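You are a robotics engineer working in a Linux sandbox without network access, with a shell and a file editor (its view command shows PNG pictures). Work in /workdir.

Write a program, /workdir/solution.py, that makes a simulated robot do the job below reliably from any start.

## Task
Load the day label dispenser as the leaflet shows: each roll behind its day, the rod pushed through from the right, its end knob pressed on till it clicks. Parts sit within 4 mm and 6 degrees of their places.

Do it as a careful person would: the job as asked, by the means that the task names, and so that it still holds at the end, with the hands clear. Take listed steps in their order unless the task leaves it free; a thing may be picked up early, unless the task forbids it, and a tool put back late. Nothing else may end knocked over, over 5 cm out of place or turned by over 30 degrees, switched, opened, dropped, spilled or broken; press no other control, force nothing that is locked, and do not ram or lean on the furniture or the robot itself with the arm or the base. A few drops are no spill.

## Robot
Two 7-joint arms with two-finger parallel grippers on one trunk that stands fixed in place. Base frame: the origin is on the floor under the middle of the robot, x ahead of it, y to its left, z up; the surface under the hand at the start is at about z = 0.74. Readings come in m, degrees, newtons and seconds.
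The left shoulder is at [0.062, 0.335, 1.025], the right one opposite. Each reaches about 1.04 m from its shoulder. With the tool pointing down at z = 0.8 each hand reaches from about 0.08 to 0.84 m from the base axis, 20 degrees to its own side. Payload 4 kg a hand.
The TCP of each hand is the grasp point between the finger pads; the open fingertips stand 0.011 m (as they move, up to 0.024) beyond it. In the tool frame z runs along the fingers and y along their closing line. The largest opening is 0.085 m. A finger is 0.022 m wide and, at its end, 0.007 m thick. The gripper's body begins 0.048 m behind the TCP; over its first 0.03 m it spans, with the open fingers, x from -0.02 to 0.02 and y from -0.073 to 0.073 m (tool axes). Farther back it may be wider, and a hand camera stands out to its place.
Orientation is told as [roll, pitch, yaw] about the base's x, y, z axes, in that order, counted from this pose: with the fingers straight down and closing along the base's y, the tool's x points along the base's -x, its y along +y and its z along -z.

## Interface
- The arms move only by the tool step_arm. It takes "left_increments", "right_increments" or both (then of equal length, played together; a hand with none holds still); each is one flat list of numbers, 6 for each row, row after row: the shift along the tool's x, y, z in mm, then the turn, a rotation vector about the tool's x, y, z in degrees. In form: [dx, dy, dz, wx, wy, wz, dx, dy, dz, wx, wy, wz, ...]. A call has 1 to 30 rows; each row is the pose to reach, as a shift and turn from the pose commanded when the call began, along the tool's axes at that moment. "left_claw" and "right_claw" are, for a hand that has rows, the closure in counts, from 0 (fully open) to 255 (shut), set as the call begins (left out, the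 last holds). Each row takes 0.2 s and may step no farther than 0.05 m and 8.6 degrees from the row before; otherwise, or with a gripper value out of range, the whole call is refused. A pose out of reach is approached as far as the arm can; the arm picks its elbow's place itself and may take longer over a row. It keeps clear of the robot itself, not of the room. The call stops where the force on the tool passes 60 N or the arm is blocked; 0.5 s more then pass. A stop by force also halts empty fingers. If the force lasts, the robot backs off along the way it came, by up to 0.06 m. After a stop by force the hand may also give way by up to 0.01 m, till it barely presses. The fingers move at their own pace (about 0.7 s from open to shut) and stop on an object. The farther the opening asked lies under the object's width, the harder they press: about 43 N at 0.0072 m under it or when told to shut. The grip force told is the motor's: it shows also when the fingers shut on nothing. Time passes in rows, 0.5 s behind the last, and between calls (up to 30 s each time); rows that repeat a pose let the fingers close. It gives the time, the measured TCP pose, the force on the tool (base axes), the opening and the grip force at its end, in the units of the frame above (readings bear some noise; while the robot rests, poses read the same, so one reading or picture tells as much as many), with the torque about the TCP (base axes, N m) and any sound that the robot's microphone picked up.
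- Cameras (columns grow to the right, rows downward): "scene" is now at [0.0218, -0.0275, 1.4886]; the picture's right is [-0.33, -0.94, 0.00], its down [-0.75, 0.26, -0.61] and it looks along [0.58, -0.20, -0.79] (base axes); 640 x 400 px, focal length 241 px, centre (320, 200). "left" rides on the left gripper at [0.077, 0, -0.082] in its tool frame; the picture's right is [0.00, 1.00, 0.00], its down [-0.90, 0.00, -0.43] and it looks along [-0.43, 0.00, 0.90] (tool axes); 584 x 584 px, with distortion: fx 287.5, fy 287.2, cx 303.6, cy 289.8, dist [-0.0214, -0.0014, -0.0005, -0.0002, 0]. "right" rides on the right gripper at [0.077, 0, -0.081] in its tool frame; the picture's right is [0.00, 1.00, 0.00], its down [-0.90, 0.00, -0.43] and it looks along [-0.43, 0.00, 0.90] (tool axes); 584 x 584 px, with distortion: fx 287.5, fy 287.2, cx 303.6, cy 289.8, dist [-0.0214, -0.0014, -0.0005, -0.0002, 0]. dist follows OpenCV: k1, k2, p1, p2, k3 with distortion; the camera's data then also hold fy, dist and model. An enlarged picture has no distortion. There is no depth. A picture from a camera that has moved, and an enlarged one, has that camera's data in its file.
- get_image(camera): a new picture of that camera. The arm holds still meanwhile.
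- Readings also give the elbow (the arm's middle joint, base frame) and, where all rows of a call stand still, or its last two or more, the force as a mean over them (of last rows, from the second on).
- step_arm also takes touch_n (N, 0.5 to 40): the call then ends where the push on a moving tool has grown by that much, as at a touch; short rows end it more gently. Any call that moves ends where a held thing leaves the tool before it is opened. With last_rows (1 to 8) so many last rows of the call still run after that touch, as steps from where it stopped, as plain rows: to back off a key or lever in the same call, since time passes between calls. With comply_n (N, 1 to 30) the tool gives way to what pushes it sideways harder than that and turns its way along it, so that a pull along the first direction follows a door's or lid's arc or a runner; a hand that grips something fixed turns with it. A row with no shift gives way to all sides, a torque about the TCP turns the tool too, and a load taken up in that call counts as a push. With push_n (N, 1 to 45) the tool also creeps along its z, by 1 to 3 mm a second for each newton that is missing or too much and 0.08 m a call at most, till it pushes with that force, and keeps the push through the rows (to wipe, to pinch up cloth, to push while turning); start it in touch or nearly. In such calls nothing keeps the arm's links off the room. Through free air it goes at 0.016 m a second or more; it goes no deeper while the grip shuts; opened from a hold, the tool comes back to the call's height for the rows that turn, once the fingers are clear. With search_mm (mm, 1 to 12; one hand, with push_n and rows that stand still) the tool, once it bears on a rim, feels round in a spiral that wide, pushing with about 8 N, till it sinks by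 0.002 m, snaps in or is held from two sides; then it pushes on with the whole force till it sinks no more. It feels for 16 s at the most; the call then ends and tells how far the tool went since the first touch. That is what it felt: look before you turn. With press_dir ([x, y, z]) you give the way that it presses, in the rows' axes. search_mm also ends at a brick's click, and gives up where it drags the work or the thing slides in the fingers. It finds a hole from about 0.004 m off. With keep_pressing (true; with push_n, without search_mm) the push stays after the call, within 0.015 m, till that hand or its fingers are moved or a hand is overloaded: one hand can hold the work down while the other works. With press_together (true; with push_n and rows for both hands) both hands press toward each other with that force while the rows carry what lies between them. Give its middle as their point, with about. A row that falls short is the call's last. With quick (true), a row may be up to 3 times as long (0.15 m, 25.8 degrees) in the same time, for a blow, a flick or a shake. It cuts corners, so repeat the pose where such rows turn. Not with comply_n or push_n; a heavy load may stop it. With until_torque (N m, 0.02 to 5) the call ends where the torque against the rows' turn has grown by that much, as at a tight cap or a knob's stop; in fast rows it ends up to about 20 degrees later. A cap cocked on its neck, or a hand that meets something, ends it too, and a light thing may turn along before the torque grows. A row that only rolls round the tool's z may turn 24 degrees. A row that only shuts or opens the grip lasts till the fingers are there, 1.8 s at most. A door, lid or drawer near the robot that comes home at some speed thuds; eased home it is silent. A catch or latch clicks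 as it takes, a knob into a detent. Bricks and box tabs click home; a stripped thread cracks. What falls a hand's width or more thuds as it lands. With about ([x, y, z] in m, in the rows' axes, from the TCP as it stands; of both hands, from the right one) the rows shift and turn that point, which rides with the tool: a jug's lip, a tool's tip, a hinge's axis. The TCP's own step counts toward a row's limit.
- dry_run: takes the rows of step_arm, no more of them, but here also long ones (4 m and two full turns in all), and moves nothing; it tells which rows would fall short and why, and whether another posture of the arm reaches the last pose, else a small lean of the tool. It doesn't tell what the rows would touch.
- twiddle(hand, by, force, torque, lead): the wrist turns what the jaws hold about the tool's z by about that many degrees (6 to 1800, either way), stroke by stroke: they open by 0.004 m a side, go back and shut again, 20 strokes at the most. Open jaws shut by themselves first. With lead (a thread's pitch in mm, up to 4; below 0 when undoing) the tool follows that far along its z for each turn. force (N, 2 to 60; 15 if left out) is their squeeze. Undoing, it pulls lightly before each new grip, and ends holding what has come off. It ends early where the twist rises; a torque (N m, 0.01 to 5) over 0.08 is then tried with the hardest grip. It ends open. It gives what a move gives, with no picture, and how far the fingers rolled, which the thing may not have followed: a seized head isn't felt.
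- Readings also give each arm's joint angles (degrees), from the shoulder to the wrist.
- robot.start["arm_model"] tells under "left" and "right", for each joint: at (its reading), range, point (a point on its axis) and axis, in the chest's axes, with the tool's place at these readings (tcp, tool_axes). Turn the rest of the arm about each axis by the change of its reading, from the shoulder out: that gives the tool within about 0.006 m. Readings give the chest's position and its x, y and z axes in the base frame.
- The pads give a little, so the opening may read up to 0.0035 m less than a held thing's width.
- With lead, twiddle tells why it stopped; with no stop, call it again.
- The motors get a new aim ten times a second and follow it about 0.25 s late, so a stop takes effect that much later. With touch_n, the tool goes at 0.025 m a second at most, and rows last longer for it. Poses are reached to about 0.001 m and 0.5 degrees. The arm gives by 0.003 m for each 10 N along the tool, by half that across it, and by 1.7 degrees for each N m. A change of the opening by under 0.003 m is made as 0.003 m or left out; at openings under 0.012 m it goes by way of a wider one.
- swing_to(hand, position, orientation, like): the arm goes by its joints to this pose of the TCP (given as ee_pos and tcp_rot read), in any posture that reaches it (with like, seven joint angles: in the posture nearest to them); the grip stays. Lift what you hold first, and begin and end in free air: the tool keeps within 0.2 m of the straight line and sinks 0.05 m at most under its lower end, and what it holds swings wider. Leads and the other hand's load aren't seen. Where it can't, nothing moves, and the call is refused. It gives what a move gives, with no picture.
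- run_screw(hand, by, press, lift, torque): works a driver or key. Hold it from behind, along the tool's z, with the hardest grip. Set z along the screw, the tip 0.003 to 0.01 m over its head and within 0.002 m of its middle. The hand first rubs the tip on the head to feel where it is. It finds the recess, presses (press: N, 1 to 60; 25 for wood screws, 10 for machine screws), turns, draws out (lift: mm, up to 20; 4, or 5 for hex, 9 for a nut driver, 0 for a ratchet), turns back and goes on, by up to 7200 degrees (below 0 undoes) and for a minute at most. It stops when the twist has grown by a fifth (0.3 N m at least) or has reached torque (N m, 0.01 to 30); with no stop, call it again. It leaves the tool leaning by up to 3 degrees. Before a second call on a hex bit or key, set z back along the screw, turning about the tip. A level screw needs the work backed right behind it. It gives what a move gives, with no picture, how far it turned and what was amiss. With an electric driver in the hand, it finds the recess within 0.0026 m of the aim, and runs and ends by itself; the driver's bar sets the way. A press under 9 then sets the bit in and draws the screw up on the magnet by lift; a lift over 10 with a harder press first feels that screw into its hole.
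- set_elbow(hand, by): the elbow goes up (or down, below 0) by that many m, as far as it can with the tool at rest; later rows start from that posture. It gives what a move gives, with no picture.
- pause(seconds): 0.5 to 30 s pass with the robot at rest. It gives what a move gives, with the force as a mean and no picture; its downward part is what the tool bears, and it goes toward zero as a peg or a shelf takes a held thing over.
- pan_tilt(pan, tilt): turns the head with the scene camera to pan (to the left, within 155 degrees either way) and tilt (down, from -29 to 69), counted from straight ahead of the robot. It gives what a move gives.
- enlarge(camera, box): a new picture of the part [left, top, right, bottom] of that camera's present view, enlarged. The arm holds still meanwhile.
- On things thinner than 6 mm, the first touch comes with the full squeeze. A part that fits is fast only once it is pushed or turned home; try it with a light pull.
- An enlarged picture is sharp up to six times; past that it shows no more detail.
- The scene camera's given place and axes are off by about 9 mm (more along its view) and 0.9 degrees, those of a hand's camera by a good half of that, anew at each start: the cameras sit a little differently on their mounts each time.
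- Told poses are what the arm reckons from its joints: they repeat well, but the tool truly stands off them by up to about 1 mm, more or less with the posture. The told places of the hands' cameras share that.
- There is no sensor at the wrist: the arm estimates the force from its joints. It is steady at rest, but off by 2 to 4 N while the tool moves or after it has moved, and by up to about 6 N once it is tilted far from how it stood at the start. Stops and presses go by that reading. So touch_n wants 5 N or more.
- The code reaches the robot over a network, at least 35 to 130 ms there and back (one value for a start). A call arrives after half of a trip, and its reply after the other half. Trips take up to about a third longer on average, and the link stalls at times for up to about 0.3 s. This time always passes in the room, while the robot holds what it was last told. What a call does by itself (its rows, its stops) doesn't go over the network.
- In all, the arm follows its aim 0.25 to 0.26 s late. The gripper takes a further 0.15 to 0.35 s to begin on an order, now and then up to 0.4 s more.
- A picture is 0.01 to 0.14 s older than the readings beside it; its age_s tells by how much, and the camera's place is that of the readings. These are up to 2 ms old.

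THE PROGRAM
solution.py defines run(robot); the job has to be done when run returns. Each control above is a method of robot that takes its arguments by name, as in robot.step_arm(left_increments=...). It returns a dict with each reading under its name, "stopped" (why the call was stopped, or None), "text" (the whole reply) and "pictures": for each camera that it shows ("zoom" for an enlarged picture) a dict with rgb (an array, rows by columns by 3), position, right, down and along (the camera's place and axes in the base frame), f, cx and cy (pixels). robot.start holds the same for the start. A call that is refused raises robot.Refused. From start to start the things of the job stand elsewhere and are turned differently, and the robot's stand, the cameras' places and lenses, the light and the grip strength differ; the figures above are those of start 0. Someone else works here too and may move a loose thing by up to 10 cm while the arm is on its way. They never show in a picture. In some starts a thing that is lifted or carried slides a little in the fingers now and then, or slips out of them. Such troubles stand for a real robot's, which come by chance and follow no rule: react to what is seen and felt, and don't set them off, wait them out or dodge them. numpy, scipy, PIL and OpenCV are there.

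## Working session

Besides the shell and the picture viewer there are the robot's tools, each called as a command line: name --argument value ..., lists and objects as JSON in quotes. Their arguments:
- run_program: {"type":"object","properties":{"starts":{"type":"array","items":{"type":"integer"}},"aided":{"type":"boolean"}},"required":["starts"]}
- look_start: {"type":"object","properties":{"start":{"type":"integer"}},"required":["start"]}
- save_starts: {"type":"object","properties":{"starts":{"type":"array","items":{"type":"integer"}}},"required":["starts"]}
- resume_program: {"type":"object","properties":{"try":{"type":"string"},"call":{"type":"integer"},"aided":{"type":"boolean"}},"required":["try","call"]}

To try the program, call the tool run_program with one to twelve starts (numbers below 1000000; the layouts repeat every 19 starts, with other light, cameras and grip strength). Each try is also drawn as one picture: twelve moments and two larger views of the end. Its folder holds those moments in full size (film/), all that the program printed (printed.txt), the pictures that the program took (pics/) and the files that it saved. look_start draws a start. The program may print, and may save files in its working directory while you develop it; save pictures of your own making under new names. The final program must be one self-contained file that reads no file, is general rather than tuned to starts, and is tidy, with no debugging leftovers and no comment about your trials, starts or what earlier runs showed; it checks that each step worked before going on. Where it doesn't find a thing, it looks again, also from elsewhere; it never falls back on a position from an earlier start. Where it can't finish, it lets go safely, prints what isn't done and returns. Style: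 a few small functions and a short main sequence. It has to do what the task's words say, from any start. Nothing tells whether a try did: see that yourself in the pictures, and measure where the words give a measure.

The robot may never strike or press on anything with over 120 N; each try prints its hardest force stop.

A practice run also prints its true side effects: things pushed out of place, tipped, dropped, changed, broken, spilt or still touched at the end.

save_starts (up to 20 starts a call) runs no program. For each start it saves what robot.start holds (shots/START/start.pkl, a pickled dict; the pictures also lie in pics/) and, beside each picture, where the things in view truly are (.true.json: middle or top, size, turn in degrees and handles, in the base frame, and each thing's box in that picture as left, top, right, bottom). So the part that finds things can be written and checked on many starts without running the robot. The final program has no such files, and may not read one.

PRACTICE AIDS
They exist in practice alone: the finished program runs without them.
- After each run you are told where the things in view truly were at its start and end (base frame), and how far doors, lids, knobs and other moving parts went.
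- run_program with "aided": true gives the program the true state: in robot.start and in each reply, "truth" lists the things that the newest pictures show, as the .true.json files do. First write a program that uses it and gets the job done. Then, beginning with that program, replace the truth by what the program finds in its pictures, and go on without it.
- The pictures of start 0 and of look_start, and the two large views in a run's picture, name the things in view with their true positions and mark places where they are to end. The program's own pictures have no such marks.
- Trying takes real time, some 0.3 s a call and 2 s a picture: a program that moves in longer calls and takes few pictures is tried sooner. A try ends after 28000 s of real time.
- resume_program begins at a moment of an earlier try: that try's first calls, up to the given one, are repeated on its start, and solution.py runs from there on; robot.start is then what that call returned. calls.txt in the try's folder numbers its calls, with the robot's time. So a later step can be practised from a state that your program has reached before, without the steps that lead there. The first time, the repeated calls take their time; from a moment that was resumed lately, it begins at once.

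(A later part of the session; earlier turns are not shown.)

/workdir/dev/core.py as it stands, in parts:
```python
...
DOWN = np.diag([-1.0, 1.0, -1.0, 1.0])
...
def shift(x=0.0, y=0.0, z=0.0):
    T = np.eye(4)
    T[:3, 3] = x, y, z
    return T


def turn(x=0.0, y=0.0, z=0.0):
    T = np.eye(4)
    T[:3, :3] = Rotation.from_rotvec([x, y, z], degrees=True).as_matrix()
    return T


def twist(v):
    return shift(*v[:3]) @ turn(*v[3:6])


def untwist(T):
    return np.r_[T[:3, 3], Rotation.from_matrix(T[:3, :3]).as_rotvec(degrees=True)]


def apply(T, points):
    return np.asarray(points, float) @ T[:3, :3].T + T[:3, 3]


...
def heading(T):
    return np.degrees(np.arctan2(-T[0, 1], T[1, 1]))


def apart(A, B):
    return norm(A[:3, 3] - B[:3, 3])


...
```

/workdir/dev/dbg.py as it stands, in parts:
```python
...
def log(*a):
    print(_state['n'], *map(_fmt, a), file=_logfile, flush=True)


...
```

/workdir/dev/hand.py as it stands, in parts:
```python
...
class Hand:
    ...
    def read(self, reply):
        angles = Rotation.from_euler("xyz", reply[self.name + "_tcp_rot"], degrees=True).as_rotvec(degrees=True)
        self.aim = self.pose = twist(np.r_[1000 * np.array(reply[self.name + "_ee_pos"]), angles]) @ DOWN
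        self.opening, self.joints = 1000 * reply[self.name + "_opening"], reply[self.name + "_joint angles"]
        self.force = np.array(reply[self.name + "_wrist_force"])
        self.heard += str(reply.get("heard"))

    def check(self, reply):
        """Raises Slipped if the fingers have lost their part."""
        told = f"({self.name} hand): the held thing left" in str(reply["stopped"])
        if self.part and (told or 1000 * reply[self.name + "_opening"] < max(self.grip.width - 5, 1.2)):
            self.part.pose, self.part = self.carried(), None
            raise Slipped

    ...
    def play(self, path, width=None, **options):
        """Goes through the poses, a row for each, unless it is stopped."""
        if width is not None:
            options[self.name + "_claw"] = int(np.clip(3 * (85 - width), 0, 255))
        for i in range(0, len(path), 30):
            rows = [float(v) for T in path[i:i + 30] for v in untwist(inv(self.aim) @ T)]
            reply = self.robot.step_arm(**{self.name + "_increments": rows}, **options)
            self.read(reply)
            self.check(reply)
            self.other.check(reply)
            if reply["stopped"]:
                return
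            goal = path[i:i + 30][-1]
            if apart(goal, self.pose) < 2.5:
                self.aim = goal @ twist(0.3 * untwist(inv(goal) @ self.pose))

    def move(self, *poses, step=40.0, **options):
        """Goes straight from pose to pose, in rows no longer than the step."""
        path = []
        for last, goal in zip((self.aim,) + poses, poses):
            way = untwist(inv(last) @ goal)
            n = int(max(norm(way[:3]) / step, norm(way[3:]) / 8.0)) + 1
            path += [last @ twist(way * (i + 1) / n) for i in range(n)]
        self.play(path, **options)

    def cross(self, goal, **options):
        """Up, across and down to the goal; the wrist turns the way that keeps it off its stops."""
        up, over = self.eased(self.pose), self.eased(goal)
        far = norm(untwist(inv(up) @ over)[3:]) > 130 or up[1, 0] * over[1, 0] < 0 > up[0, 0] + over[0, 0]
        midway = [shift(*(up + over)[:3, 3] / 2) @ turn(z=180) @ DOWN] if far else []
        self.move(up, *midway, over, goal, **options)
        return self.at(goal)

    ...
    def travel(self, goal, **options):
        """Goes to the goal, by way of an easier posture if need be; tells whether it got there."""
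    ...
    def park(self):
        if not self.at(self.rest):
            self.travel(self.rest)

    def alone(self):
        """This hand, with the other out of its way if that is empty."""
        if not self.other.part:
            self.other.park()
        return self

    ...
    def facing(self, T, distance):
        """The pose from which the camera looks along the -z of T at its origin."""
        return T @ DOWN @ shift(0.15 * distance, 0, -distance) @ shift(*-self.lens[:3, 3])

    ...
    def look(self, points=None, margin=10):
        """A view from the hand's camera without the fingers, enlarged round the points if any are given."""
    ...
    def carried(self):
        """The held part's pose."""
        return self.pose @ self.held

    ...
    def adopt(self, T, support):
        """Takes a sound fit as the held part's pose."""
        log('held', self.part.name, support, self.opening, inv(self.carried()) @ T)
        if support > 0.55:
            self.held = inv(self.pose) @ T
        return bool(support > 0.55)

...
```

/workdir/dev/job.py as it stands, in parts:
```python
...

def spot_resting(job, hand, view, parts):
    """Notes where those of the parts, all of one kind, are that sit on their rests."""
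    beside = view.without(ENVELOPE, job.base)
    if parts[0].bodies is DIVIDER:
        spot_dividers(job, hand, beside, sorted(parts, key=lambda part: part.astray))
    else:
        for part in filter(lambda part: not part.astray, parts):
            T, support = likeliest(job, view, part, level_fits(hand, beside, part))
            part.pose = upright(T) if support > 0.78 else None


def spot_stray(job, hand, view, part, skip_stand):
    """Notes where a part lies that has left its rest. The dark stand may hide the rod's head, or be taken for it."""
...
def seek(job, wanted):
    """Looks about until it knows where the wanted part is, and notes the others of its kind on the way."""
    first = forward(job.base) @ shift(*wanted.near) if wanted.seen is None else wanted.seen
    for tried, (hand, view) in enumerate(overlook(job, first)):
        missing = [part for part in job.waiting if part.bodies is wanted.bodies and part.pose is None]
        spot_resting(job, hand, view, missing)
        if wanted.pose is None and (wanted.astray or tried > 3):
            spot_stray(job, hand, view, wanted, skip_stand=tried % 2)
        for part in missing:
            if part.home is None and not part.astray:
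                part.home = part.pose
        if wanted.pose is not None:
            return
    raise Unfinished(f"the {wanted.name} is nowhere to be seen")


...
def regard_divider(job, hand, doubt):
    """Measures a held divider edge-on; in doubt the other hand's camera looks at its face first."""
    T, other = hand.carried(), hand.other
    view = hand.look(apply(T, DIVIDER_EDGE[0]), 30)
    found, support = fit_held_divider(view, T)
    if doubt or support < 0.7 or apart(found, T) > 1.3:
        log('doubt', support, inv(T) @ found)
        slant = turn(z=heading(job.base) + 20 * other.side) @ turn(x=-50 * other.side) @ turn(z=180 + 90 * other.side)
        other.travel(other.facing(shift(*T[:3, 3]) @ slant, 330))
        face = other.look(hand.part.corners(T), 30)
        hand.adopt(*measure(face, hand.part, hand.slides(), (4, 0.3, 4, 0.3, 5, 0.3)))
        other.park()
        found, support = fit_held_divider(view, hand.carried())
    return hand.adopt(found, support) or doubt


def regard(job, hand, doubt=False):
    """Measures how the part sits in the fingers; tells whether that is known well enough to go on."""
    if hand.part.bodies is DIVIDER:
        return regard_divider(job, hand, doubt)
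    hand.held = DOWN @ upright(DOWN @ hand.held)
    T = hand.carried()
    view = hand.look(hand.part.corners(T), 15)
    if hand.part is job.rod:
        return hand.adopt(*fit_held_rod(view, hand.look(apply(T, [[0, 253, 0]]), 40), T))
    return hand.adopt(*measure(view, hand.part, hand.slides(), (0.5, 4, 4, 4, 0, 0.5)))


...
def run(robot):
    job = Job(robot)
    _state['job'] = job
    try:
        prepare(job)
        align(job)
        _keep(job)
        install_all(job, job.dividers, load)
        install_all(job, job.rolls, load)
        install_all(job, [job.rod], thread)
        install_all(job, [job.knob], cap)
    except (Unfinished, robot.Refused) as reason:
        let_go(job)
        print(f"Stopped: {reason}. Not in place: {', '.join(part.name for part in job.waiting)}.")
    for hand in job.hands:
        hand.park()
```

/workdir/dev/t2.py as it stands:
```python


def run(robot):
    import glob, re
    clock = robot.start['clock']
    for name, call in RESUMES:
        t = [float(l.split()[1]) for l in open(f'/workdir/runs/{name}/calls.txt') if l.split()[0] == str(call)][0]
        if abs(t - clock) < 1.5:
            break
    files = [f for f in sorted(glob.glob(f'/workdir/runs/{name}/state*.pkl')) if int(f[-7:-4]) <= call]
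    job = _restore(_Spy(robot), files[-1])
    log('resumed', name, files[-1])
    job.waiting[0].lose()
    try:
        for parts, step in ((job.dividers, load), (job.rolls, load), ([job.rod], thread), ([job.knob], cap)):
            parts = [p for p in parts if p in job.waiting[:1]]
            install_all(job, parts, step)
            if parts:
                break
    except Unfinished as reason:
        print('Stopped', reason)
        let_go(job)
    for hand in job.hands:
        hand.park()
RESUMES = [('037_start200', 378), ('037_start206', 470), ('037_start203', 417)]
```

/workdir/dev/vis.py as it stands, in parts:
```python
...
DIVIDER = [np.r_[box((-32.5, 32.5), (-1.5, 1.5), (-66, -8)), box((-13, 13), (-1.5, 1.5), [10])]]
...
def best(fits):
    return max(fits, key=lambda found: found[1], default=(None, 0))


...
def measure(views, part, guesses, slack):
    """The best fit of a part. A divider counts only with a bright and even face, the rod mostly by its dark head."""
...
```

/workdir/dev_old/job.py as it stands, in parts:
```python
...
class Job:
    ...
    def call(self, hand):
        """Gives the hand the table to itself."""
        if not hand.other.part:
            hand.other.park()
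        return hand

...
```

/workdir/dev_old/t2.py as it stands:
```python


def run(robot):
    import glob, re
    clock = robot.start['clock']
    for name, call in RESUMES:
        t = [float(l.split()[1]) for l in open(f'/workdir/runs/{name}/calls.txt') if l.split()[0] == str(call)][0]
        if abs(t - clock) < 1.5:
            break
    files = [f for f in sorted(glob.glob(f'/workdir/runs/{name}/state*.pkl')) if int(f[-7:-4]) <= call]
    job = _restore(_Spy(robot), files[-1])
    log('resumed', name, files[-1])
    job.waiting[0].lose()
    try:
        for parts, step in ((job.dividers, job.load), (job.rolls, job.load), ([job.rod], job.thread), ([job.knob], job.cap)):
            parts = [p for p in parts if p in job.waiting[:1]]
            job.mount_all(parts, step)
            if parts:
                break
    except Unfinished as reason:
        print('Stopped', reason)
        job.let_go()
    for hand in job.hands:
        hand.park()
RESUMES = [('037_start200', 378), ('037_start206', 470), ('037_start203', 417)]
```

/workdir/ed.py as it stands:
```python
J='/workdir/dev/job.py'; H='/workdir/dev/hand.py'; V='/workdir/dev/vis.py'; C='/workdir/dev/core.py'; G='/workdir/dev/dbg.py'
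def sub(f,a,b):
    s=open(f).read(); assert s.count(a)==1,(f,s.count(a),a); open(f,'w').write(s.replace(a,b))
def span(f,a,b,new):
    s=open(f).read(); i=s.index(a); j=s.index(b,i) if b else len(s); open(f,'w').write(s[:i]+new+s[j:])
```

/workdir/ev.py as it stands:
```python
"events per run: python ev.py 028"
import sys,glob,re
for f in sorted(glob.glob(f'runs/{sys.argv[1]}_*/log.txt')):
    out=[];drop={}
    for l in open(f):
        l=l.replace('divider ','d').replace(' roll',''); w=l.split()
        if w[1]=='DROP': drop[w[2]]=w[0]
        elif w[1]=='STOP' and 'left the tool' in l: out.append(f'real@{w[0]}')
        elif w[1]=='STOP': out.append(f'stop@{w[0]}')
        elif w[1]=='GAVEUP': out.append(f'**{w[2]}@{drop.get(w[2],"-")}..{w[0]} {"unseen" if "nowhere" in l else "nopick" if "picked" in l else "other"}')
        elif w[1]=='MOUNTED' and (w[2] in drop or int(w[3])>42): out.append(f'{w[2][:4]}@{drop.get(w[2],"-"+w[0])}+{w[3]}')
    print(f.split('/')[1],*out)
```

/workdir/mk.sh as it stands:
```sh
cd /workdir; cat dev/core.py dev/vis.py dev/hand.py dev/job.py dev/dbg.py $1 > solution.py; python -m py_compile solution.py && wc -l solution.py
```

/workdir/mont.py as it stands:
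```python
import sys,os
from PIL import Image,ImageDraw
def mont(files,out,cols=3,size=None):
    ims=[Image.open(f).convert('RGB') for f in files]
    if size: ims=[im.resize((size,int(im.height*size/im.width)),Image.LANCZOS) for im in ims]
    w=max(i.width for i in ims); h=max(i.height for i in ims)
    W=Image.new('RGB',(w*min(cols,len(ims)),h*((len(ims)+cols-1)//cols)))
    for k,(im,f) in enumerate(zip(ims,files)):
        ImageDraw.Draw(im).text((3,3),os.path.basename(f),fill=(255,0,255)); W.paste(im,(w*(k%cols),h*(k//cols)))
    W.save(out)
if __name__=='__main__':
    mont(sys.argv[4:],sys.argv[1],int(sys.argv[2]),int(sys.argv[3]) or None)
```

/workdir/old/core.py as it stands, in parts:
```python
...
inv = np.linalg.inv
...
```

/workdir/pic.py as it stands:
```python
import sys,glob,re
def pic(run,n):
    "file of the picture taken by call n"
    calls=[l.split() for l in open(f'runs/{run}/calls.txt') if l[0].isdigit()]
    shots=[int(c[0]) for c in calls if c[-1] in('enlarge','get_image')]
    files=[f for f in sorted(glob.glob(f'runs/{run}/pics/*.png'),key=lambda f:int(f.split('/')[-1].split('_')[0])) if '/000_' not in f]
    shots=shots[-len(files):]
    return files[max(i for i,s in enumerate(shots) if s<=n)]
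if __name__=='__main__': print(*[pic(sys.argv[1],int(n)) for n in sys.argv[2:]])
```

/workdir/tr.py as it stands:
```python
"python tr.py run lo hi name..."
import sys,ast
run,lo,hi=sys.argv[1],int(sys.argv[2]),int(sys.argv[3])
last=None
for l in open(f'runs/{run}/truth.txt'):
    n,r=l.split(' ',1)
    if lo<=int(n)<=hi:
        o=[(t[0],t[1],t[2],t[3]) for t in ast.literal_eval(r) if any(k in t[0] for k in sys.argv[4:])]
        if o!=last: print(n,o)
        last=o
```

run_program --starts '[200,203,206,208,211,214,217,218]' --aided true

```text
start 200: the program ran to its end; ended at 987 s after 549 calls; force stops 0; side effects: none; picture: runs/043_start200/film.png
truly, at the start (base frame, m): label dispenser middle [0.605, 0.03, 0.768], turned -88.0 degrees; roll divider middle [0.603, -0.193, 0.786], turned -94.0 degrees; roll divider middle [0.6, -0.235, 0.786], turned -94.0 degrees; roll divider middle [0.597, -0.277, 0.786], turned -94.0 degrees; roll divider middle [0.595, -0.319, 0.786], turned -94.0 degrees; roll divider middle [0.592, -0.361, 0.786], turned -94.0 degrees; roll divider middle [0.589, -0.403, 0.786], turned -94.0 degrees; monday label roll middle [0.452, 0.141, 0.773], turned -86.0 degrees; tuesday label roll middle [0.479, -0.024, 0.773], turned -86.0 degrees; wednesday label roll middle [0.426, 0.307, 0.773], turned -86.0 degrees; thursday label roll middle [0.47, 0.031, 0.773], turned -86.0 degrees; friday label roll middle [0.434, 0.252, 0.773], turned -86.0 degrees; saturday label roll middle [0.461, 0.086, 0.773], turned -86.0 degrees; sunday label roll middle [0.443, 0.197, 0.773], turned -86.0 degrees; dispenser rod middle [0.69, -0.316, 0.767], turned 180.0 degrees; end knob middle [0.571, 0.254, 0.76], turned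 -26.0 degrees
truly, at the end (base frame, m): label dispenser middle [0.604, 0.031, 0.768], turned -88.0 degrees; roll divider middle [0.611, 0.109, 0.788], turned -88.0 degrees; roll divider middle [0.616, -0.046, 0.788], turned -88.0 degrees; roll divider middle [0.612, 0.078, 0.788], turned 92.0 degrees; roll divider middle [0.613, 0.047, 0.788], turned -87.0 degrees; roll divider middle [0.614, 0.016, 0.788], turned -88.0 degrees; roll divider middle [0.615, -0.015, 0.788], turned -88.0 degrees; monday label roll middle [0.611, 0.122, 0.775], turned 2.0 degrees; tuesday label roll middle [0.611, 0.095, 0.775], turned 176.0 degrees; wednesday label roll middle [0.613, 0.064, 0.775], turned 176.0 degrees; thursday label roll middle [0.614, 0.033, 0.776], turned -177.0 degrees; friday label roll middle [0.614, 0.002, 0.775], turned 177.0 degrees; saturday label roll middle [0.615, -0.032, 0.776], turned -178.0 degrees; sunday label roll middle [0.619, -0.061, 0.776], turned -178.0 degrees; dispenser rod middle [0.614, 0.014, 0.777], turned -178.0 degrees; end knob middle [0.476, -0.14, 0.752], turned -92.0 degrees
Stopped: row 1 steps farther than a row can; nothing moved. Not in place: knob.

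start 203: the program ran to its end; ended at 1087 s after 670 calls; force stops 0; side effects: none; picture: runs/043_start203/film.png
truly, at the start (base frame, m): label dispenser middle [0.57, 0.064, 0.768], turned -84.0 degrees; roll divider middle [0.507, -0.105, 0.786], turned -92.0 degrees; roll divider middle [0.505, -0.147, 0.786], turned -92.0 degrees; roll divider middle [0.503, -0.189, 0.786], turned -92.0 degrees; roll divider middle [0.502, -0.231, 0.786], turned -92.0 degrees; roll divider middle [0.5, -0.273, 0.786], turned -92.0 degrees; roll divider middle [0.498, -0.315, 0.786], turned -92.0 degrees; monday label roll middle [0.4, 0.205, 0.773], turned -86.0 degrees; tuesday label roll middle [0.417, 0.038, 0.773], turned -86.0 degrees; wednesday label roll middle [0.382, 0.372, 0.773], turned -86.0 degrees; thursday label roll middle [0.411, 0.094, 0.773], turned -86.0 degrees; friday label roll middle [0.388, 0.317, 0.773], turned -86.0 degrees; saturday label roll middle [0.406, 0.15, 0.773], turned -86.0 degrees; sunday label roll middle [0.394, 0.261, 0.773], turned -86.0 degrees; dispenser rod middle [0.614, -0.224, 0.767], turned -167.0 degrees; end knob middle [0.509, 0.321, 0.76], turned 12.0 degrees
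truly, at the end (base frame, m): label dispenser middle [0.571, 0.073, 0.768], turned -96.0 degrees; roll divider middle [0.589, 0.149, 0.788], turned -96.0 degrees; roll divider middle [0.572, -0.005, 0.788], turned -96.0 degrees; roll divider middle [0.584, 0.118, 0.788], turned -96.0 degrees; roll divider middle [0.581, 0.087, 0.788], turned -96.0 degrees; roll divider middle [0.578, 0.056, 0.788], turned -96.0 degrees; roll divider middle [0.575, 0.026, 0.788], turned -96.0 degrees; monday label roll middle [0.588, 0.164, 0.775], turned -6.0 degrees; tuesday label roll middle [0.587, 0.135, 0.775], turned 172.0 degrees; wednesday label roll middle [0.583, 0.104, 0.776], turned -6.0 degrees; thursday label roll middle [0.58, 0.074, 0.775], turned 174.0 degrees; friday label roll middle [0.577, 0.042, 0.776], turned -6.0 degrees; saturday label roll middle [0.575, 0.01, 0.776], turned 174.0 degrees; sunday label roll middle [0.571, -0.021, 0.776], turned -6.0 degrees; dispenser rod middle [0.579, 0.066, 0.777], turned 174.0 degrees; end knob middle [0.593, 0.199, 0.777], turned -6.0 degrees

start 206: the program ran to its end; ended at 673 s after 394 calls; force stops 0; side effects: none; picture: runs/043_start206/film.png
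truly, at the start (base frame, m): label dispenser middle [0.668, 0.119, 0.768], turned -65.0 degrees; roll divider middle [0.426, -0.046, 0.786], turned -87.0 degrees; roll divider middle [0.428, -0.088, 0.786], turned -87.0 degrees; roll divider middle [0.43, -0.13, 0.786], turned -87.0 degrees; roll divider middle [0.432, -0.172, 0.786], turned -87.0 degrees; roll divider middle [0.434, -0.214, 0.786], turned -87.0 degrees; roll divider middle [0.435, -0.256, 0.786], turned -87.0 degrees; monday label roll middle [0.5, 0.22, 0.773], turned -88.0 degrees; tuesday label roll middle [0.515, 0.053, 0.773], turned -88.0 degrees; wednesday label roll middle [0.485, 0.387, 0.773], turned -88.0 degrees; thursday label roll middle [0.51, 0.108, 0.773], turned -88.0 degrees; friday label roll middle [0.49, 0.332, 0.773], turned -88.0 degrees; saturday label roll middle [0.505, 0.164, 0.773], turned -88.0 degrees; sunday label roll middle [0.495, 0.276, 0.773], turned -88.0 degrees; dispenser rod middle [0.693, -0.201, 0.767], turned 165.0 degrees; end knob middle [0.698, 0.348, 0.76], turned -32.0 degrees
truly, at the end (base frame, m): label dispenser middle [0.668, 0.119, 0.768], turned -65.0 degrees; roll divider middle [0.569, 0.136, 0.784], turned -69.0 degrees; roll divider middle [0.657, 0.165, 0.788], turned -65.0 degrees; roll divider middle [0.67, 0.137, 0.788], turned -65.0 degrees; roll divider middle [0.684, 0.109, 0.788], turned -65.0 degrees; roll divider middle [0.697, 0.081, 0.788], turned -64.0 degrees; roll divider middle [0.71, 0.053, 0.788], turned -65.0 degrees; monday label roll middle [0.5, 0.22, 0.773], turned 8.0 degrees; tuesday label roll middle [0.515, 0.053, 0.773], turned 8.0 degrees; wednesday label roll middle [0.485, 0.387, 0.773], turned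 8.0 degrees; thursday label roll middle [0.509, 0.108, 0.773], turned 25.0 degrees; friday label roll middle [0.49, 0.332, 0.773], turned 8.0 degrees; saturday label roll middle [0.505, 0.164, 0.773], turned 8.0 degrees; sunday label roll middle [0.495, 0.276, 0.773], turned 8.0 degrees; dispenser rod middle [0.693, -0.201, 0.767], turned 165.0 degrees; end knob middle [0.698, 0.348, 0.76], turned -32.0 degrees
Stopped: the divider 1 is nowhere to be seen. Not in place: divider 1, Monday roll, Tuesday roll, Wednesday roll, Thursday roll, Friday roll, Saturday roll, Sunday roll, rod, knob.

start 208: the program ran to its end; ended at 904 s after 515 calls; force stops 0; side effects: none; picture: runs/043_start208/film.png
truly, at the start (base frame, m): label dispenser middle [0.615, -0.024, 0.768], turned 96.0 degrees; roll divider middle [0.537, -0.199, 0.786], turned -92.0 degrees; roll divider middle [0.535, -0.241, 0.786], turned -92.0 degrees; roll divider middle [0.534, -0.283, 0.786], turned -92.0 degrees; roll divider middle [0.532, -0.325, 0.786], turned -92.0 degrees; roll divider middle [0.531, -0.367, 0.786], turned -92.0 degrees; roll divider middle [0.529, -0.409, 0.786], turned -92.0 degrees; monday label roll middle [0.446, 0.147, 0.773], turned -86.0 degrees; tuesday label roll middle [0.461, -0.02, 0.773], turned -86.0 degrees; wednesday label roll middle [0.431, 0.315, 0.773], turned -86.0 degrees; thursday label roll middle [0.456, 0.036, 0.773], turned -86.0 degrees; friday label roll middle [0.436, 0.259, 0.773], turned -86.0 degrees; saturday label roll middle [0.451, 0.092, 0.773], turned -86.0 degrees; sunday label roll middle [0.441, 0.203, 0.773], turned -86.0 degrees; dispenser rod middle [0.757, -0.285, 0.767], turned 170.0 degrees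; end knob middle [0.747, 0.258, 0.76], turned -30.0 degrees
truly, at the end (base frame, m): label dispenser middle [0.595, -0.021, 0.768], turned -84.0 degrees; roll divider middle [0.596, 0.057, 0.788], turned -84.0 degrees; roll divider middle [0.6, 0.026, 0.788], turned -84.0 degrees; roll divider middle [0.602, -0.004, 0.788], turned -84.0 degrees; roll divider middle [0.606, -0.035, 0.788], turned -84.0 degrees; roll divider middle [0.609, -0.066, 0.788], turned -85.0 degrees; roll divider middle [0.611, -0.097, 0.788], turned -84.0 degrees; monday label roll middle [0.594, 0.073, 0.776], turned 6.0 degrees; tuesday label roll middle [0.598, 0.042, 0.776], turned 5.0 degrees; wednesday label roll middle [0.6, 0.01, 0.776], turned 6.0 degrees; thursday label roll middle [0.606, -0.02, 0.776], turned -174.0 degrees; friday label roll middle [0.607, -0.051, 0.776], turned 5.0 degrees; saturday label roll middle [0.611, -0.081, 0.776], turned 6.0 degrees; sunday label roll middle [0.613, -0.112, 0.776], turned 6.0 degrees; dispenser rod middle [0.605, -0.026, 0.777], turned 6.0 degrees; end knob middle [0.591, 0.108, 0.777], turned 6.0 degrees

start 211: the program ran to its end; ended at 737 s after 454 calls; force stops 0; side effects: none; picture: runs/043_start211/film.png
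truly, at the start (base frame, m): label dispenser middle [0.608, 0.096, 0.768], turned -93.0 degrees; roll divider middle [0.534, -0.094, 0.786], turned -97.0 degrees; roll divider middle [0.528, -0.136, 0.786], turned -97.0 degrees; roll divider middle [0.523, -0.177, 0.786], turned -97.0 degrees; roll divider middle [0.517, -0.219, 0.786], turned -97.0 degrees; roll divider middle [0.512, -0.261, 0.786], turned -97.0 degrees; roll divider middle [0.506, -0.302, 0.786], turned -97.0 degrees; monday label roll middle [0.463, 0.159, 0.773], turned -87.0 degrees; tuesday label roll middle [0.459, -0.009, 0.773], turned -89.0 degrees; wednesday label roll middle [0.468, 0.327, 0.773], turned -89.0 degrees; thursday label roll middle [0.46, 0.047, 0.773], turned -89.0 degrees; friday label roll middle [0.466, 0.271, 0.773], turned -87.0 degrees; saturday label roll middle [0.462, 0.103, 0.773], turned -87.0 degrees; sunday label roll middle [0.465, 0.215, 0.773], turned -89.0 degrees; dispenser rod middle [0.729, -0.228, 0.767], turned 178.0 degrees; end knob middle [0.754, 0.254, 0.76], turned -6.0 degrees
truly, at the end (base frame, m): label dispenser middle [0.608, 0.096, 0.768], turned -93.0 degrees; roll divider middle [0.622, 0.173, 0.788], turned -93.0 degrees; roll divider middle [0.626, 0.142, 0.794], turned -91.0 degrees; roll divider middle [0.618, 0.111, 0.788], turned 87.0 degrees; roll divider middle [0.616, 0.08, 0.788], turned -94.0 degrees; roll divider middle [0.613, 0.018, 0.788], turned -93.0 degrees; roll divider middle [0.615, 0.049, 0.788], turned -93.0 degrees; monday label roll middle [0.463, 0.159, 0.773], turned -87.0 degrees; tuesday label roll middle [0.459, -0.009, 0.773], turned -89.0 degrees; wednesday label roll middle [0.468, 0.327, 0.773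], turned -89.0 degrees; thursday label roll middle [0.46, 0.047, 0.773], turned -89.0 degrees; friday label roll middle [0.466, 0.271, 0.773], turned -87.0 degrees; saturday label roll middle [0.462, 0.103, 0.773], turned -87.0 degrees; sunday label roll middle [0.465, 0.215, 0.773], turned -89.0 degrees; dispenser rod middle [0.729, -0.228, 0.767], turned 178.0 degrees; end knob middle [0.754, 0.254, 0.76], turned -6.0 degrees
Stopped: the divider 2 is nowhere to be seen. Not in place: divider 2, Monday roll, Tuesday roll, Wednesday roll, Thursday roll, Friday roll, Saturday roll, Sunday roll, rod, knob.

start 214: the program ran to its end; ended at 1098 s after 638 calls; force stops 0; side effects: none; picture: runs/043_start214/film.png
truly, at the start (base frame, m): label dispenser middle [0.589, 0.196, 0.768], turned -87.0 degrees; roll divider middle [0.511, -0.097, 0.786], turned -99.0 degrees; roll divider middle [0.504, -0.138, 0.786], turned -99.0 degrees; roll divider middle [0.497, -0.18, 0.786], turned -99.0 degrees; roll divider middle [0.491, -0.221, 0.786], turned -99.0 degrees; roll divider middle [0.484, -0.263, 0.786], turned -99.0 degrees; roll divider middle [0.478, -0.304, 0.786], turned -99.0 degrees; monday label roll middle [0.417, 0.234, 0.773], turned 0.0 degrees; tuesday label roll middle [0.436, 0.067, 0.773], turned 0.0 degrees; wednesday label roll middle [0.397, 0.401, 0.773], turned 0.0 degrees; thursday label roll middle [0.43, 0.123, 0.773], turned 0.0 degrees; friday label roll middle [0.404, 0.345, 0.773], turned 0.0 degrees; saturday label roll middle [0.423, 0.178, 0.773], turned 0.0 degrees; sunday label roll middle [0.41, 0.289, 0.773], turned 0.0 degrees; dispenser rod middle [0.637, -0.154, 0.767], turned 162.0 degrees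; end knob middle [0.563, 0.364, 0.76], turned -35.0 degrees
truly, at the end (base frame, m): label dispenser middle [0.589, 0.198, 0.768], turned -93.0 degrees; roll divider middle [0.603, 0.274, 0.788], turned -93.0 degrees; roll divider middle [0.595, 0.151, 0.788], turned -94.0 degrees; roll divider middle [0.602, 0.243, 0.788], turned 86.0 degrees; roll divider middle [0.6, 0.212, 0.788], turned -93.0 degrees; roll divider middle [0.597, 0.181, 0.788], turned 86.0 degrees; roll divider middle [0.593, 0.119, 0.788], turned -93.0 degrees; monday label roll middle [0.604, 0.29, 0.776], turned -4.0 degrees; tuesday label roll middle [0.603, 0.259, 0.776], turned 177.0 degrees; wednesday label roll middle [0.601, 0.227, 0.776], turned 177.0 degrees; thursday label roll middle [0.598, 0.196, 0.776], turned -4.0 degrees; friday label roll middle [0.598, 0.166, 0.776], turned 177.0 degrees; saturday label roll middle [0.595, 0.136, 0.776], turned -4.0 degrees; sunday label roll middle [0.592, 0.105, 0.776], turned -3.0 degrees; dispenser rod middle [0.597, 0.191, 0.777], turned 176.0 degrees; end knob middle [0.606, 0.325, 0.777], turned -3.0 degrees

start 217: the program ran to its end; ended at 711 s after 430 calls; force stops 0; side effects: none; picture: runs/043_start217/film.png
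truly, at the start (base frame, m): label dispenser middle [0.714, -0.016, 0.768], turned -82.0 degrees; roll divider middle [0.544, -0.28, 0.786], turned -60.0 degrees; roll divider middle [0.565, -0.316, 0.786], turned -60.0 degrees; roll divider middle [0.586, -0.353, 0.786], turned -60.0 degrees; roll divider middle [0.608, -0.389, 0.786], turned -60.0 degrees; roll divider middle [0.629, -0.425, 0.786], turned -60.0 degrees; roll divider middle [0.65, -0.461, 0.786], turned -60.0 degrees; monday label roll middle [0.534, 0.096, 0.773], turned -86.0 degrees; tuesday label roll middle [0.523, -0.072, 0.773], turned -86.0 degrees; wednesday label roll middle [0.544, 0.263, 0.773], turned -88.0 degrees; thursday label roll middle [0.526, -0.016, 0.773], turned -88.0 degrees; friday label roll middle [0.541, 0.208, 0.773], turned -86.0 degrees; saturday label roll middle [0.53, 0.04, 0.773], turned -86.0 degrees; sunday label roll middle [0.537, 0.152, 0.773], turned -90.0 degrees; dispenser rod middle [0.751, -0.361, 0.767], turned 173.0 degrees; end knob middle [0.799, 0.205, 0.76], turned 17.0 degrees
truly, at the end (base frame, m): label dispenser middle [0.71, -0.01, 0.768], turned -92.0 degrees; roll divider middle [0.722, 0.068, 0.788], turned -91.0 degrees; roll divider middle [0.721, 0.037, 0.788], turned -92.0 degrees; roll divider middle [0.721, 0.006, 0.788], turned -92.0 degrees; roll divider middle [0.719, -0.025, 0.788], turned -91.0 degrees; roll divider middle [0.719, -0.056, 0.788], turned -92.0 degrees; roll divider middle [0.718, -0.087, 0.788], turned -91.0 degrees; monday label roll middle [0.722, 0.083, 0.776], turned -1.0 degrees; tuesday label roll middle [0.724, 0.052, 0.776], turned -2.0 degrees; wednesday label roll middle [0.722, 0.022, 0.776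], turned 179.0 degrees; thursday label roll middle [0.722, -0.009, 0.776], turned -1.0 degrees; friday label roll middle [0.72, -0.041, 0.776], turned -1.0 degrees; saturday label roll middle [0.72, -0.072, 0.776], turned 178.0 degrees; sunday label roll middle [0.718, -0.103, 0.776], turned 179.0 degrees; dispenser rod middle [0.72, -0.016, 0.777], turned 178.0 degrees; end knob middle [0.723, 0.118, 0.777], turned 178.0 degrees

start 218: the program ran to its end; ended at 649 s after 417 calls; force stops 0; side effects: none; picture: runs/043_start218/film.png
truly, at the start (base frame, m): label dispenser middle [0.536, 0.175, 0.768], turned -95.0 degrees; roll divider middle [0.525, 0.0, 0.786], turned -100.0 degrees; roll divider middle [0.518, -0.041, 0.786], turned -100.0 degrees; roll divider middle [0.511, -0.082, 0.786], turned -100.0 degrees; roll divider middle [0.504, -0.124, 0.786], turned -100.0 degrees; roll divider middle [0.496, -0.165, 0.786], turned -100.0 degrees; roll divider middle [0.489, -0.206, 0.786], turned -100.0 degrees; monday label roll middle [0.403, 0.267, 0.773], turned 0.0 degrees; tuesday label roll middle [0.399, 0.099, 0.773], turned 0.0 degrees; wednesday label roll middle [0.408, 0.435, 0.773], turned 0.0 degrees; thursday label roll middle [0.4, 0.155, 0.773], turned 0.0 degrees; friday label roll middle [0.407, 0.379, 0.773], turned 0.0 degrees; saturday label roll middle [0.402, 0.211, 0.773], turned 0.0 degrees; sunday label roll middle [0.405, 0.323, 0.773], turned 0.0 degrees; dispenser rod middle [0.669, -0.048, 0.767], turned 174.0 degrees; end knob middle [0.589, 0.398, 0.76], turned -2.0 degrees
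truly, at the end (base frame, m): label dispenser middle [0.536, 0.175, 0.768], turned -95.0 degrees; roll divider middle [0.552, 0.252, 0.788], turned -95.0 degrees; roll divider middle [0.549, 0.221, 0.788], turned -95.0 degrees; roll divider middle [0.547, 0.19, 0.788], turned -95.0 degrees; roll divider middle [0.544, 0.159, 0.788], turned -95.0 degrees; roll divider middle [0.542, 0.128, 0.788], turned -95.0 degrees; roll divider middle [0.553, 0.096, 0.796], turned -95.0 degrees; monday label roll middle [0.403, 0.267, 0.773], turned 0.0 degrees; tuesday label roll middle [0.399, 0.099, 0.773], turned 0.0 degrees; wednesday label roll middle [0.408, 0.435, 0.773], turned 0.0 degrees; thursday label roll middle [0.4, 0.155, 0.773], turned 0.0 degrees; friday label roll middle [0.407, 0.379, 0.773], turned 0.0 degrees; saturday label roll middle [0.402, 0.211, 0.773], turned 0.0 degrees; sunday label roll middle [0.405, 0.323, 0.773], turned 0.0 degrees; dispenser rod middle [0.669, -0.048, 0.767], turned 174.0 degrees; end knob middle [0.589, 0.398, 0.76], turned -2.0 degrees
Stopped: the divider 6 is nowhere to be seen. Not in place: divider 6, Monday roll, Tuesday roll, Wednesday roll, Thursday roll, Friday roll, Saturday roll, Sunday roll, rod, knob.
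```

```bash
cd /workdir; python ev.py 043; cat lg.py; grep -n "DROP" runs/043_start{200,206,211,218}/log.txt
```

```text
043_start200 d2@99+63 d4@183+13 Mond@237+51 Tues@287+13 rod@402+63
043_start203 d5@180+13 Mond@214+59 real@310 Thur@-349+48 Satu@381+39 rod@441+131 knob@572+109
043_start206 **d1@77..185 unseen **d1@77..393 unseen
043_start208 d3@128+13 d6@181+13 Mond@195+51 Thur@286+39 rod@386+76 knob@463+63
043_start211 **d2@101..194 unseen real@221 d3@206+73 d5@298+55 **d2@101..453 unseen
043_start214 d2@126+104 d4@250+74 Satu@482+39 real@535 Sund@521+64
043_start217 d6@186+13 Tues@220+41 Wedn@261+13 knob@381+60
043_start218 **d6@183..318 unseen **d6@183..416 unseen
"compact log: python lg.py run lo hi"
import sys,re
run=sys.argv[1]; lo=int(sys.argv[2]) if len(sys.argv)>2 else 0; hi=int(sys.argv[3]) if len(sys.argv)>3 else 10**6
skip=sys.argv[4].split(',') if len(sys.argv)>4 else []
def short(m):
    x=float(m[0]); return (f'{x:.0f}' if abs(x)>=3 else f'{x:.1f}').replace('-0.0','0').replace('0.0','0')
for l in open(f'runs/{run}/log.txt'):
    n,k=l.split()[:2]
    if not lo<=int(n)<=hi or k in skip or k in('mount','hop','sight','strip','face'): continue
    if k=='spot' and float(re.search(r' (\d\.\d\d) ',l)[1])<.7: continue
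    l=re.sub(r'\[.*\]',lambda m:re.sub(r'-?\d+\.\d+',short,m[0]),l.rstrip())
    print(l.replace('divider','d').replace(' roll','').replace('; the commanded pose is now the measured one','')[:150])
runs/043_start200/log.txt:45:99 DROP divider 2 8 13 [607.5 -41.3 908.2 1.6 -2.3 -0.39]
runs/043_start200/log.txt:89:183 DROP divider 4 12 14 [614.9 14.6 907.0 -0.20 -0.00 1.17]
runs/043_start200/log.txt:118:237 DROP Monday roll 6 26 [480.4 138.3 867.5 -0.04 -0.29 -141.5]
runs/043_start200/log.txt:143:287 DROP Tuesday roll 7 8 [611.1 93.2 868.4 0.83 -1.9 1.8]
runs/043_start200/log.txt:207:402 DROP rod 7 7 [649.2 -364.9 787.9 0.20 -0.09 1.26]
runs/043_start200/log.txt:234:465 DROP knob 8 8 [608.3 187.4 777.9 -0.09 -0.30 2.0]
runs/043_start206/log.txt:30:77 DROP divider 1 8 13 [571.1 113.5 907.6 -0.03 0.20 17.6]
runs/043_start211/log.txt:46:101 DROP divider 2 12 12 [620.6 142.0 865.5 0.21 0.19 -3.3]
runs/043_start211/log.txt:152:206 DROP divider 3 8 12 [594.4 38.9 908.8 -0.53 -0.68 -4.6]
runs/043_start211/log.txt:212:298 DROP divider 5 8 14 [572.8 -91.3 907.6 0.46 -0.82 -5.6]
runs/043_start218/log.txt:87:183 DROP divider 6 12 12 [538.8 98.0 866.0 0.19 -0.21 -5.2]
```

```bash
cd /workdir; python lg.py 043_start200 465 600 | head -50; tail -12 runs/043_start200/calls.txt | cut -c1-250; echo; python lg.py 043_start211 95 125 d; python lg.py 043_start218 180 230 divider;  python lg.py 043_start206 75 190 divider
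```

```text
465 DROP knob 8 8 [608 187 778 -0.1 -0.3 2.0]
468 spot knob 0.90 [612 161 752 24 123 112]
472 study knob 0.86 [613 161 754 12 -121 -122]
472 choose knob True [left 24 167] [613 161 754 12 -121 -122]
475 reach knob [-0.3 0.1 0 0 -0.2 0.1]
476 grip 24.1
479 held knob 0.63 23.7 [-8 -10 0.5 -1.1 0 -9]
479 pass [194 24 False]
480 TRUE knob off [5 5 5] at [605 36 910] -15.0 57 23.7
484 reach knob [-0.6 0.1 0.6 -0.1 0.3 0.1]
485 grip 33.5
489 held knob 0.96 23.7 [3 6 -0.3 1.2 2.5 -42]
489 pass [208 24 False]
495 reach knob [-0.2 0 0.3 0 0.1 0.1]
496 grip 23.1
500 held knob 0.98 23.1 [4 0.8 0.4 0.1 0.5 -6]
500 pass [272 24 False]
506 reach knob [0 0.4 0.7 -0.1 0.1 -0.1]
507 grip 23.7
518 spot knob 0.89 [475 -140 755 -99 105 43]
522 study knob 0.96 [475 -140 752 -99 104 42]
522 choose knob True [left 24 27] [475 -140 752 -99 104 42]
526 unwind left [81 79 102 70 -83 98 -176] [-17 15 -46 0.5 0.5 10]
533 choose knob True [left 24 32] [475 -140 752 -99 104 42]
533 unwind left [84 78 100 74 -81 96 -176] [-1.7 -9 -48 -12 0.9 11]
539 choose knob True [left 24 35] [475 -140 752 -99 104 42]
539 unwind left [84 74 92 86 -86 87 -176] [-1.6 34 -21 24 -0.4 -2.4]
545 unwind left [83 81 105 62 -76 102 -176] [78 567 108 -10 16 -159]
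537 943.6 s swing_to
538 950.3 s step_arm
539 951.9 s step_arm
540 954.4 s step_arm
541 955.2 s step_arm
542 955.9 s step_arm
543 956.7 s step_arm
544 967.2 s swing_to
545 974.4 s step_arm
546 975.5 s step_arm
547 986.0 s swing_to
548 987.2 s step_arm

96 reach d 2 [0.1 -0.3 -0.2 -0.2 0.1 -0.1]
97 grip 2.9
101 DROP d 2 12 12 [621 142 866 0.2 0.2 -3]
103 check d 2 0.83 [6 -1.6 11 0.6 0 0.5]
106 d 0.00 [537 -83 813 6 0.4 -8]
106 d 0.00 [539 -92 814 -6 -0.4 -7]
106 d 0.00 [535 -148 814 0 0 -7]
106 d 0.69 [523 -177 814 0 0 -8]
106 d 0.57 [517 -220 813 -6 -0.3 -7]
106 d 0.58 [512 -260 814 0 0 -7]
106 d 0.37 [523 -318 814 -6 -0.3 -6]
116 d 0.00 [539 -96 814 6 -0.2 -7]
116 d 0.00 [537 -105 814 6 -0.2 -8]
116 d 0.94 [523 -178 814 0 0 -8]
116 d 0.94 [523 -178 814 0 0 -8]
116 d 0.84 [512 -260 814 0 0 -8]
116 d 0.84 [512 -260 814 0 0 -8]
116 d 0.88 [507 -303 814 0 0 -7]
183 DROP d 6 12 12 [539 98 866 0.2 -0.2 -5]
185 check d 6 0.76 [9 -0.6 7 0.3 0 1.3]
214 spot d 6 0.75 [429 377 821 90 -92 -54]
219 study d 6 0.69 [432 376 767 120 -123 -10]
219 choose d 6 True [left 65 129] [432 376 767 120 -123 -10]
222 reach d 6 [0.2 0.2 0.3 0.1 0.1 -0.1]
223 grip 57.0
77 DROP d 1 8 13 [571 114 908 0 0.2 18]
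79 check d 1 0.00 [-5 4 11 -1.5 0 0.3]
102 study d 1 0.49 [888 26 768 1.8 -137 -4]
125 study d 1 0.65 [519 240 850 -17 -21 -83]
149 study d 1 0.66 [508 327 746 123 -112 -18]
185 GAVEUP d 1 119 the d 1 is nowhere to be seen
185 choose d 2 False [left 3 6] [430 -90 814 0 0 2.0]
190 hover d 2 left 3 6.0 0.86 [428 -88 814 0 0 2.5] [-1.8 1.6 -0.3 0 0 0.6]
```

```bash
cd /workdir; python tr.py 043_start206 77 130 divider | head -12; python tr.py 043_start211 101 106 divider | tail -4; python tr.py 043_start218 183 190 divider | tail -4; python mont.py /tmp/a.png 3 420 $(python pic.py 043_start206 79 81 82) $(python pic.py 043_start211 103) $(python pic.py 043_start218 185) runs/043_start206/film/$(ls runs/043_start206/film | tail -1); ls runs/043_start206/film
```

```text
79 [('roll divider', [0.569, 0.136, 0.784], -69.0, 70), ('roll divider', [0.428, -0.088, 0.786], -87.0, 0), ('roll divider', [0.43, -0.13, 0.786], -87.0, 0), ('roll divider', [0.432, -0.172, 0.786], -87.0, 0), ('roll divider', [0.434, -0.214, 0.786], -87.0, 0), ('roll divider', [0.435, -0.256, 0.786], -87.0, 0)]
103 [('roll divider', [0.622, 0.173, 0.788], -93.0, 0), ('roll divider', [0.628, 0.141, 0.794], -94.0, 68), ('roll divider', [0.523, -0.178, 0.786], -97.0, 0), ('roll divider', [0.517, -0.219, 0.786], -97.0, 0), ('roll divider', [0.512, -0.261, 0.786], -97.0, 0), ('roll divider', [0.506, -0.302, 0.786], -97.0, 0)]
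185 [('roll divider', [0.552, 0.252, 0.788], -95.0, 0), ('roll divider', [0.549, 0.221, 0.788], -95.0, 0), ('roll divider', [0.547, 0.19, 0.788], -95.0, 0), ('roll divider', [0.544, 0.159, 0.788], -95.0, 0), ('roll divider', [0.542, 0.128, 0.788], -95.0, 0), ('roll divider', [0.553, 0.096, 0.796], -95.0, 63)]
00_0s.png
01_36s.png
02_84s.png
03_113s.png
04_143s.png
05_181s.png
06_230s.png
07_290s.png
08_362s.png
09_449s.png
10_557s.png
11_673s.png
```

View /tmp/a.png

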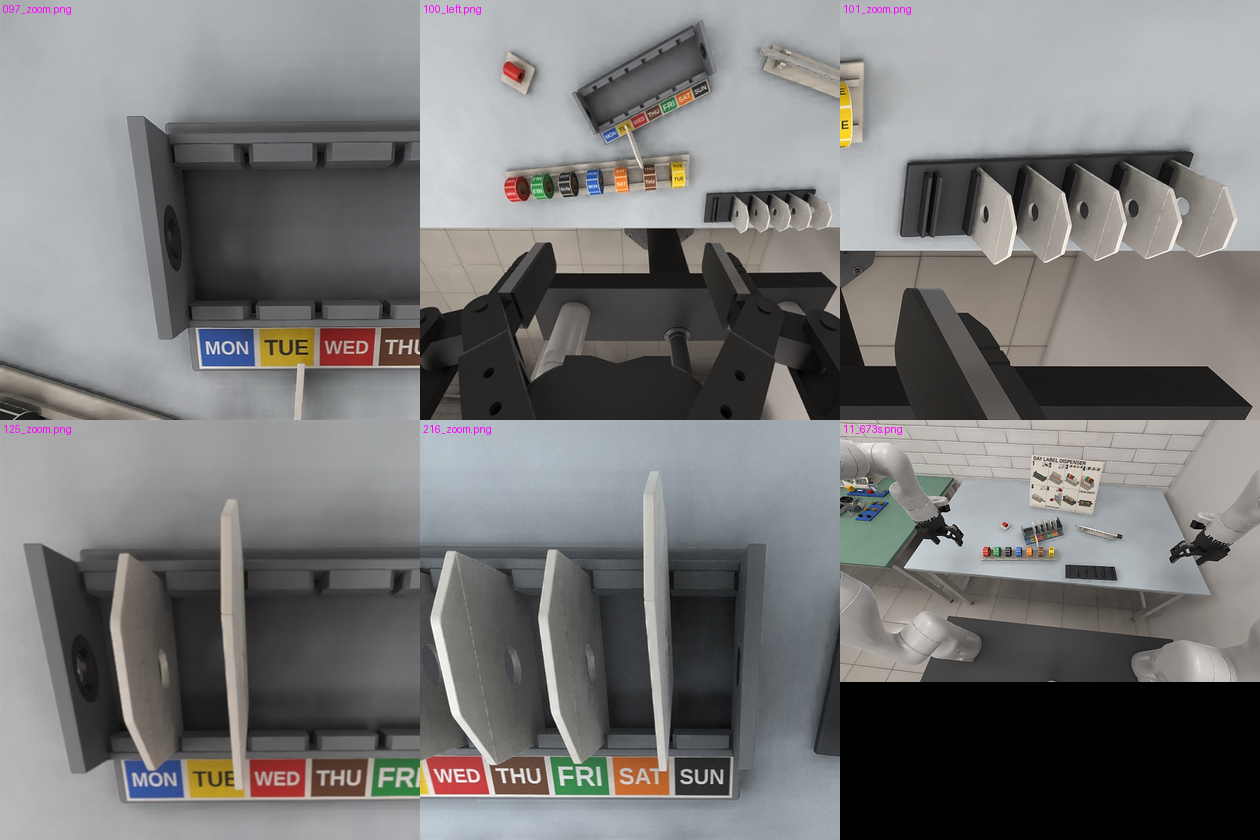

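```bash
cd /workdir; python - <<'EOF'
from ed import *
sub(H,'''        midway = [shift(*(up + over)[:3, 3] / 2) @ turn(z=180) @ DOWN] if far else []
        self.move(up, *midway, over, goal, **options)
''','''        middle = (up + over)[:3, 3] / 2
        outward = np.degrees(np.arctan2(*(middle - self.shoulder)[1::-1]))
        self.move(up, *[shift(*middle) @ turn(z=180 + outward) @ DOWN] if far else [], over, goal, **options)
''')
span(H,'''        """Goes through the poses, a row for each, unless it is stopped."""''','''    def move(self''','''        """Goes through the poses, a row for each, unless it is stopped or falls too far behind to go on."""
        if width is not None:
            options[self.name + "_claw"] = int(np.clip(3 * (85 - width), 0, 255))
        for i in range(0, len(path), 30):
            rows = [float(v) for T in path[i:i + 30] for v in untwist(inv(self.aim) @ T)]
            try:
                reply = self.robot.step_arm(**{self.name + "_increments": rows}, **options)
            except self.robot.Refused:
                return
            self.read(reply)
            self.check(reply)
            self.other.check(reply)
            if reply["stopped"]:
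                return
            goal = path[i:i + 30][-1]
            if apart(goal, self.pose) < 2.5:
                self.aim = goal @ twist(0.3 * untwist(inv(goal) @ self.pose))

''')
sub(J,'''def spot_resting(job''','''def side_view(job, hand, T, margin):
    """A slanting view of the face of a divider at T, from the hand's own end of the dispenser."""
    slant = turn(z=heading(job.base) + 20 * hand.side) @ turn(x=-50 * hand.side) @ turn(z=180 + 90 * hand.side)
    hand.travel(hand.facing(shift(*T[:3, 3]) @ slant, 330))
    return hand.look(apply(T, DIVIDER[0]), margin)


def spot_askew(job, part):
    """Notes where a divider is that has fallen into one of the empty slots, turned any way in its own plane."""
    view = side_view(job, job.right.alone(), job.base @ part.seat, 60)
    turns = [shift(x, 0, z) @ turn(y=angle) @ shift(z=33)
             for x, z, angle in product((-8, 0, 8), (-33, -26, -19), range(0, 360, 10))]
    slots = [job.base @ other.seat for other in job.dividers if other in job.waiting]
    T, support = best(measure(view, part, [slot @ G for G in turns], (3, 0.5, 3, 1, 5, 1)) for slot in slots)
    log('askew', support, inv(job.base @ part.seat) @ T)
    part.pose = T if support > 0.7 else None


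def spot_resting(job''')
sub(J,'''            spot_stray(job, hand, view, wanted, skip_stand=tried % 2)
''','''            spot_stray(job, hand, view, wanted, skip_stand=tried % 2)
        if wanted.pose is None and wanted.astray and wanted.bodies is DIVIDER and tried % 4 == 1:
            spot_askew(job, wanted)
''')
span(J,'''        slant = turn(z=heading(job.base) + 20 * other.side)''','''        hand.adopt(*measure(face''','''        face = side_view(job, hand.other, T, 30)
''')
sub(J,"        other.park()\n        found","        hand.other.park()\n        found")
sub(J,"    T, other = hand.carried(), hand.other\n","    T = hand.carried()\n")
sub(J,"    except (Unfinished, robot.Refused) as reason:","    except Unfinished as reason:")
sub('/workdir/dev/t2.py',"[('037_start200', 378), ('037_start206', 470), ('037_start203', 417)]","[('043_start211', 101), ('043_start218', 183), ('043_start200', 510)]")
EOF
sh mk.sh dev/t2.py; sed -n 505,520p runs/043_start200/calls.txt
```

```text
1699 solution.py
505 860.4 s step_arm
506 862.6 s step_arm
507 864.3 s step_arm
508 865.4 s step_arm
509 866.8 s step_arm
510 870.1 s step_arm
511 875.6 s step_arm
512 877.8 s step_arm
513 879.0 s step_arm
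514 880.3 s step_arm
515 884.5 s step_arm
516 888.0 s step_arm
517 888.0 s get_image
518 888.6 s enlarge
519 892.2 s step_arm
520 892.2 s enlarge
```

resume_program --try "043_start211" --call 101 --aided true

```text
start 211: the program ran to its end; ended at 262 s after 51 calls; force stops 0; side effects: none; picture: runs/044_start211/film.png
truly, at the start (base frame, m): label dispenser middle [0.608, 0.096, 0.768], turned -93.0 degrees; roll divider middle [0.534, -0.094, 0.786], turned -97.0 degrees; roll divider middle [0.528, -0.136, 0.786], turned -97.0 degrees; roll divider middle [0.523, -0.177, 0.786], turned -97.0 degrees; roll divider middle [0.517, -0.219, 0.786], turned -97.0 degrees; roll divider middle [0.512, -0.261, 0.786], turned -97.0 degrees; roll divider middle [0.506, -0.302, 0.786], turned -97.0 degrees; monday label roll middle [0.463, 0.159, 0.773], turned -87.0 degrees; tuesday label roll middle [0.459, -0.009, 0.773], turned -89.0 degrees; wednesday label roll middle [0.468, 0.327, 0.773], turned -89.0 degrees; thursday label roll middle [0.46, 0.047, 0.773], turned -89.0 degrees; friday label roll middle [0.466, 0.271, 0.773], turned -87.0 degrees; saturday label roll middle [0.462, 0.103, 0.773], turned -87.0 degrees; sunday label roll middle [0.465, 0.215, 0.773], turned -89.0 degrees; dispenser rod middle [0.729, -0.228, 0.767], turned 178.0 degrees; end knob middle [0.754, 0.254, 0.76], turned -6.0 degrees
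truly, at the end (base frame, m): label dispenser middle [0.608, 0.096, 0.768], turned -93.0 degrees; roll divider middle [0.622, 0.173, 0.788], turned -93.0 degrees; roll divider middle [0.621, 0.142, 0.788], turned 86.0 degrees; roll divider middle [0.523, -0.178, 0.786], turned -97.0 degrees; roll divider middle [0.517, -0.219, 0.786], turned -97.0 degrees; roll divider middle [0.512, -0.261, 0.786], turned -97.0 degrees; roll divider middle [0.506, -0.302, 0.786], turned -97.0 degrees; monday label roll middle [0.463, 0.159, 0.773], turned -87.0 degrees; tuesday label roll middle [0.459, -0.009, 0.773], turned -89.0 degrees; wednesday label roll middle [0.468, 0.327, 0.773], turned -89.0 degrees; thursday label roll middle [0.46, 0.047, 0.773], turned -89.0 degrees; friday label roll middle [0.466, 0.271, 0.773], turned -87.0 degrees; saturday label roll middle [0.462, 0.103, 0.773], turned -87.0 degrees; sunday label roll middle [0.465, 0.215, 0.773], turned -89.0 degrees; dispenser rod middle [0.729, -0.228, 0.767], turned 178.0 degrees; end knob middle [0.754, 0.254, 0.76], turned -6.0 degrees
```

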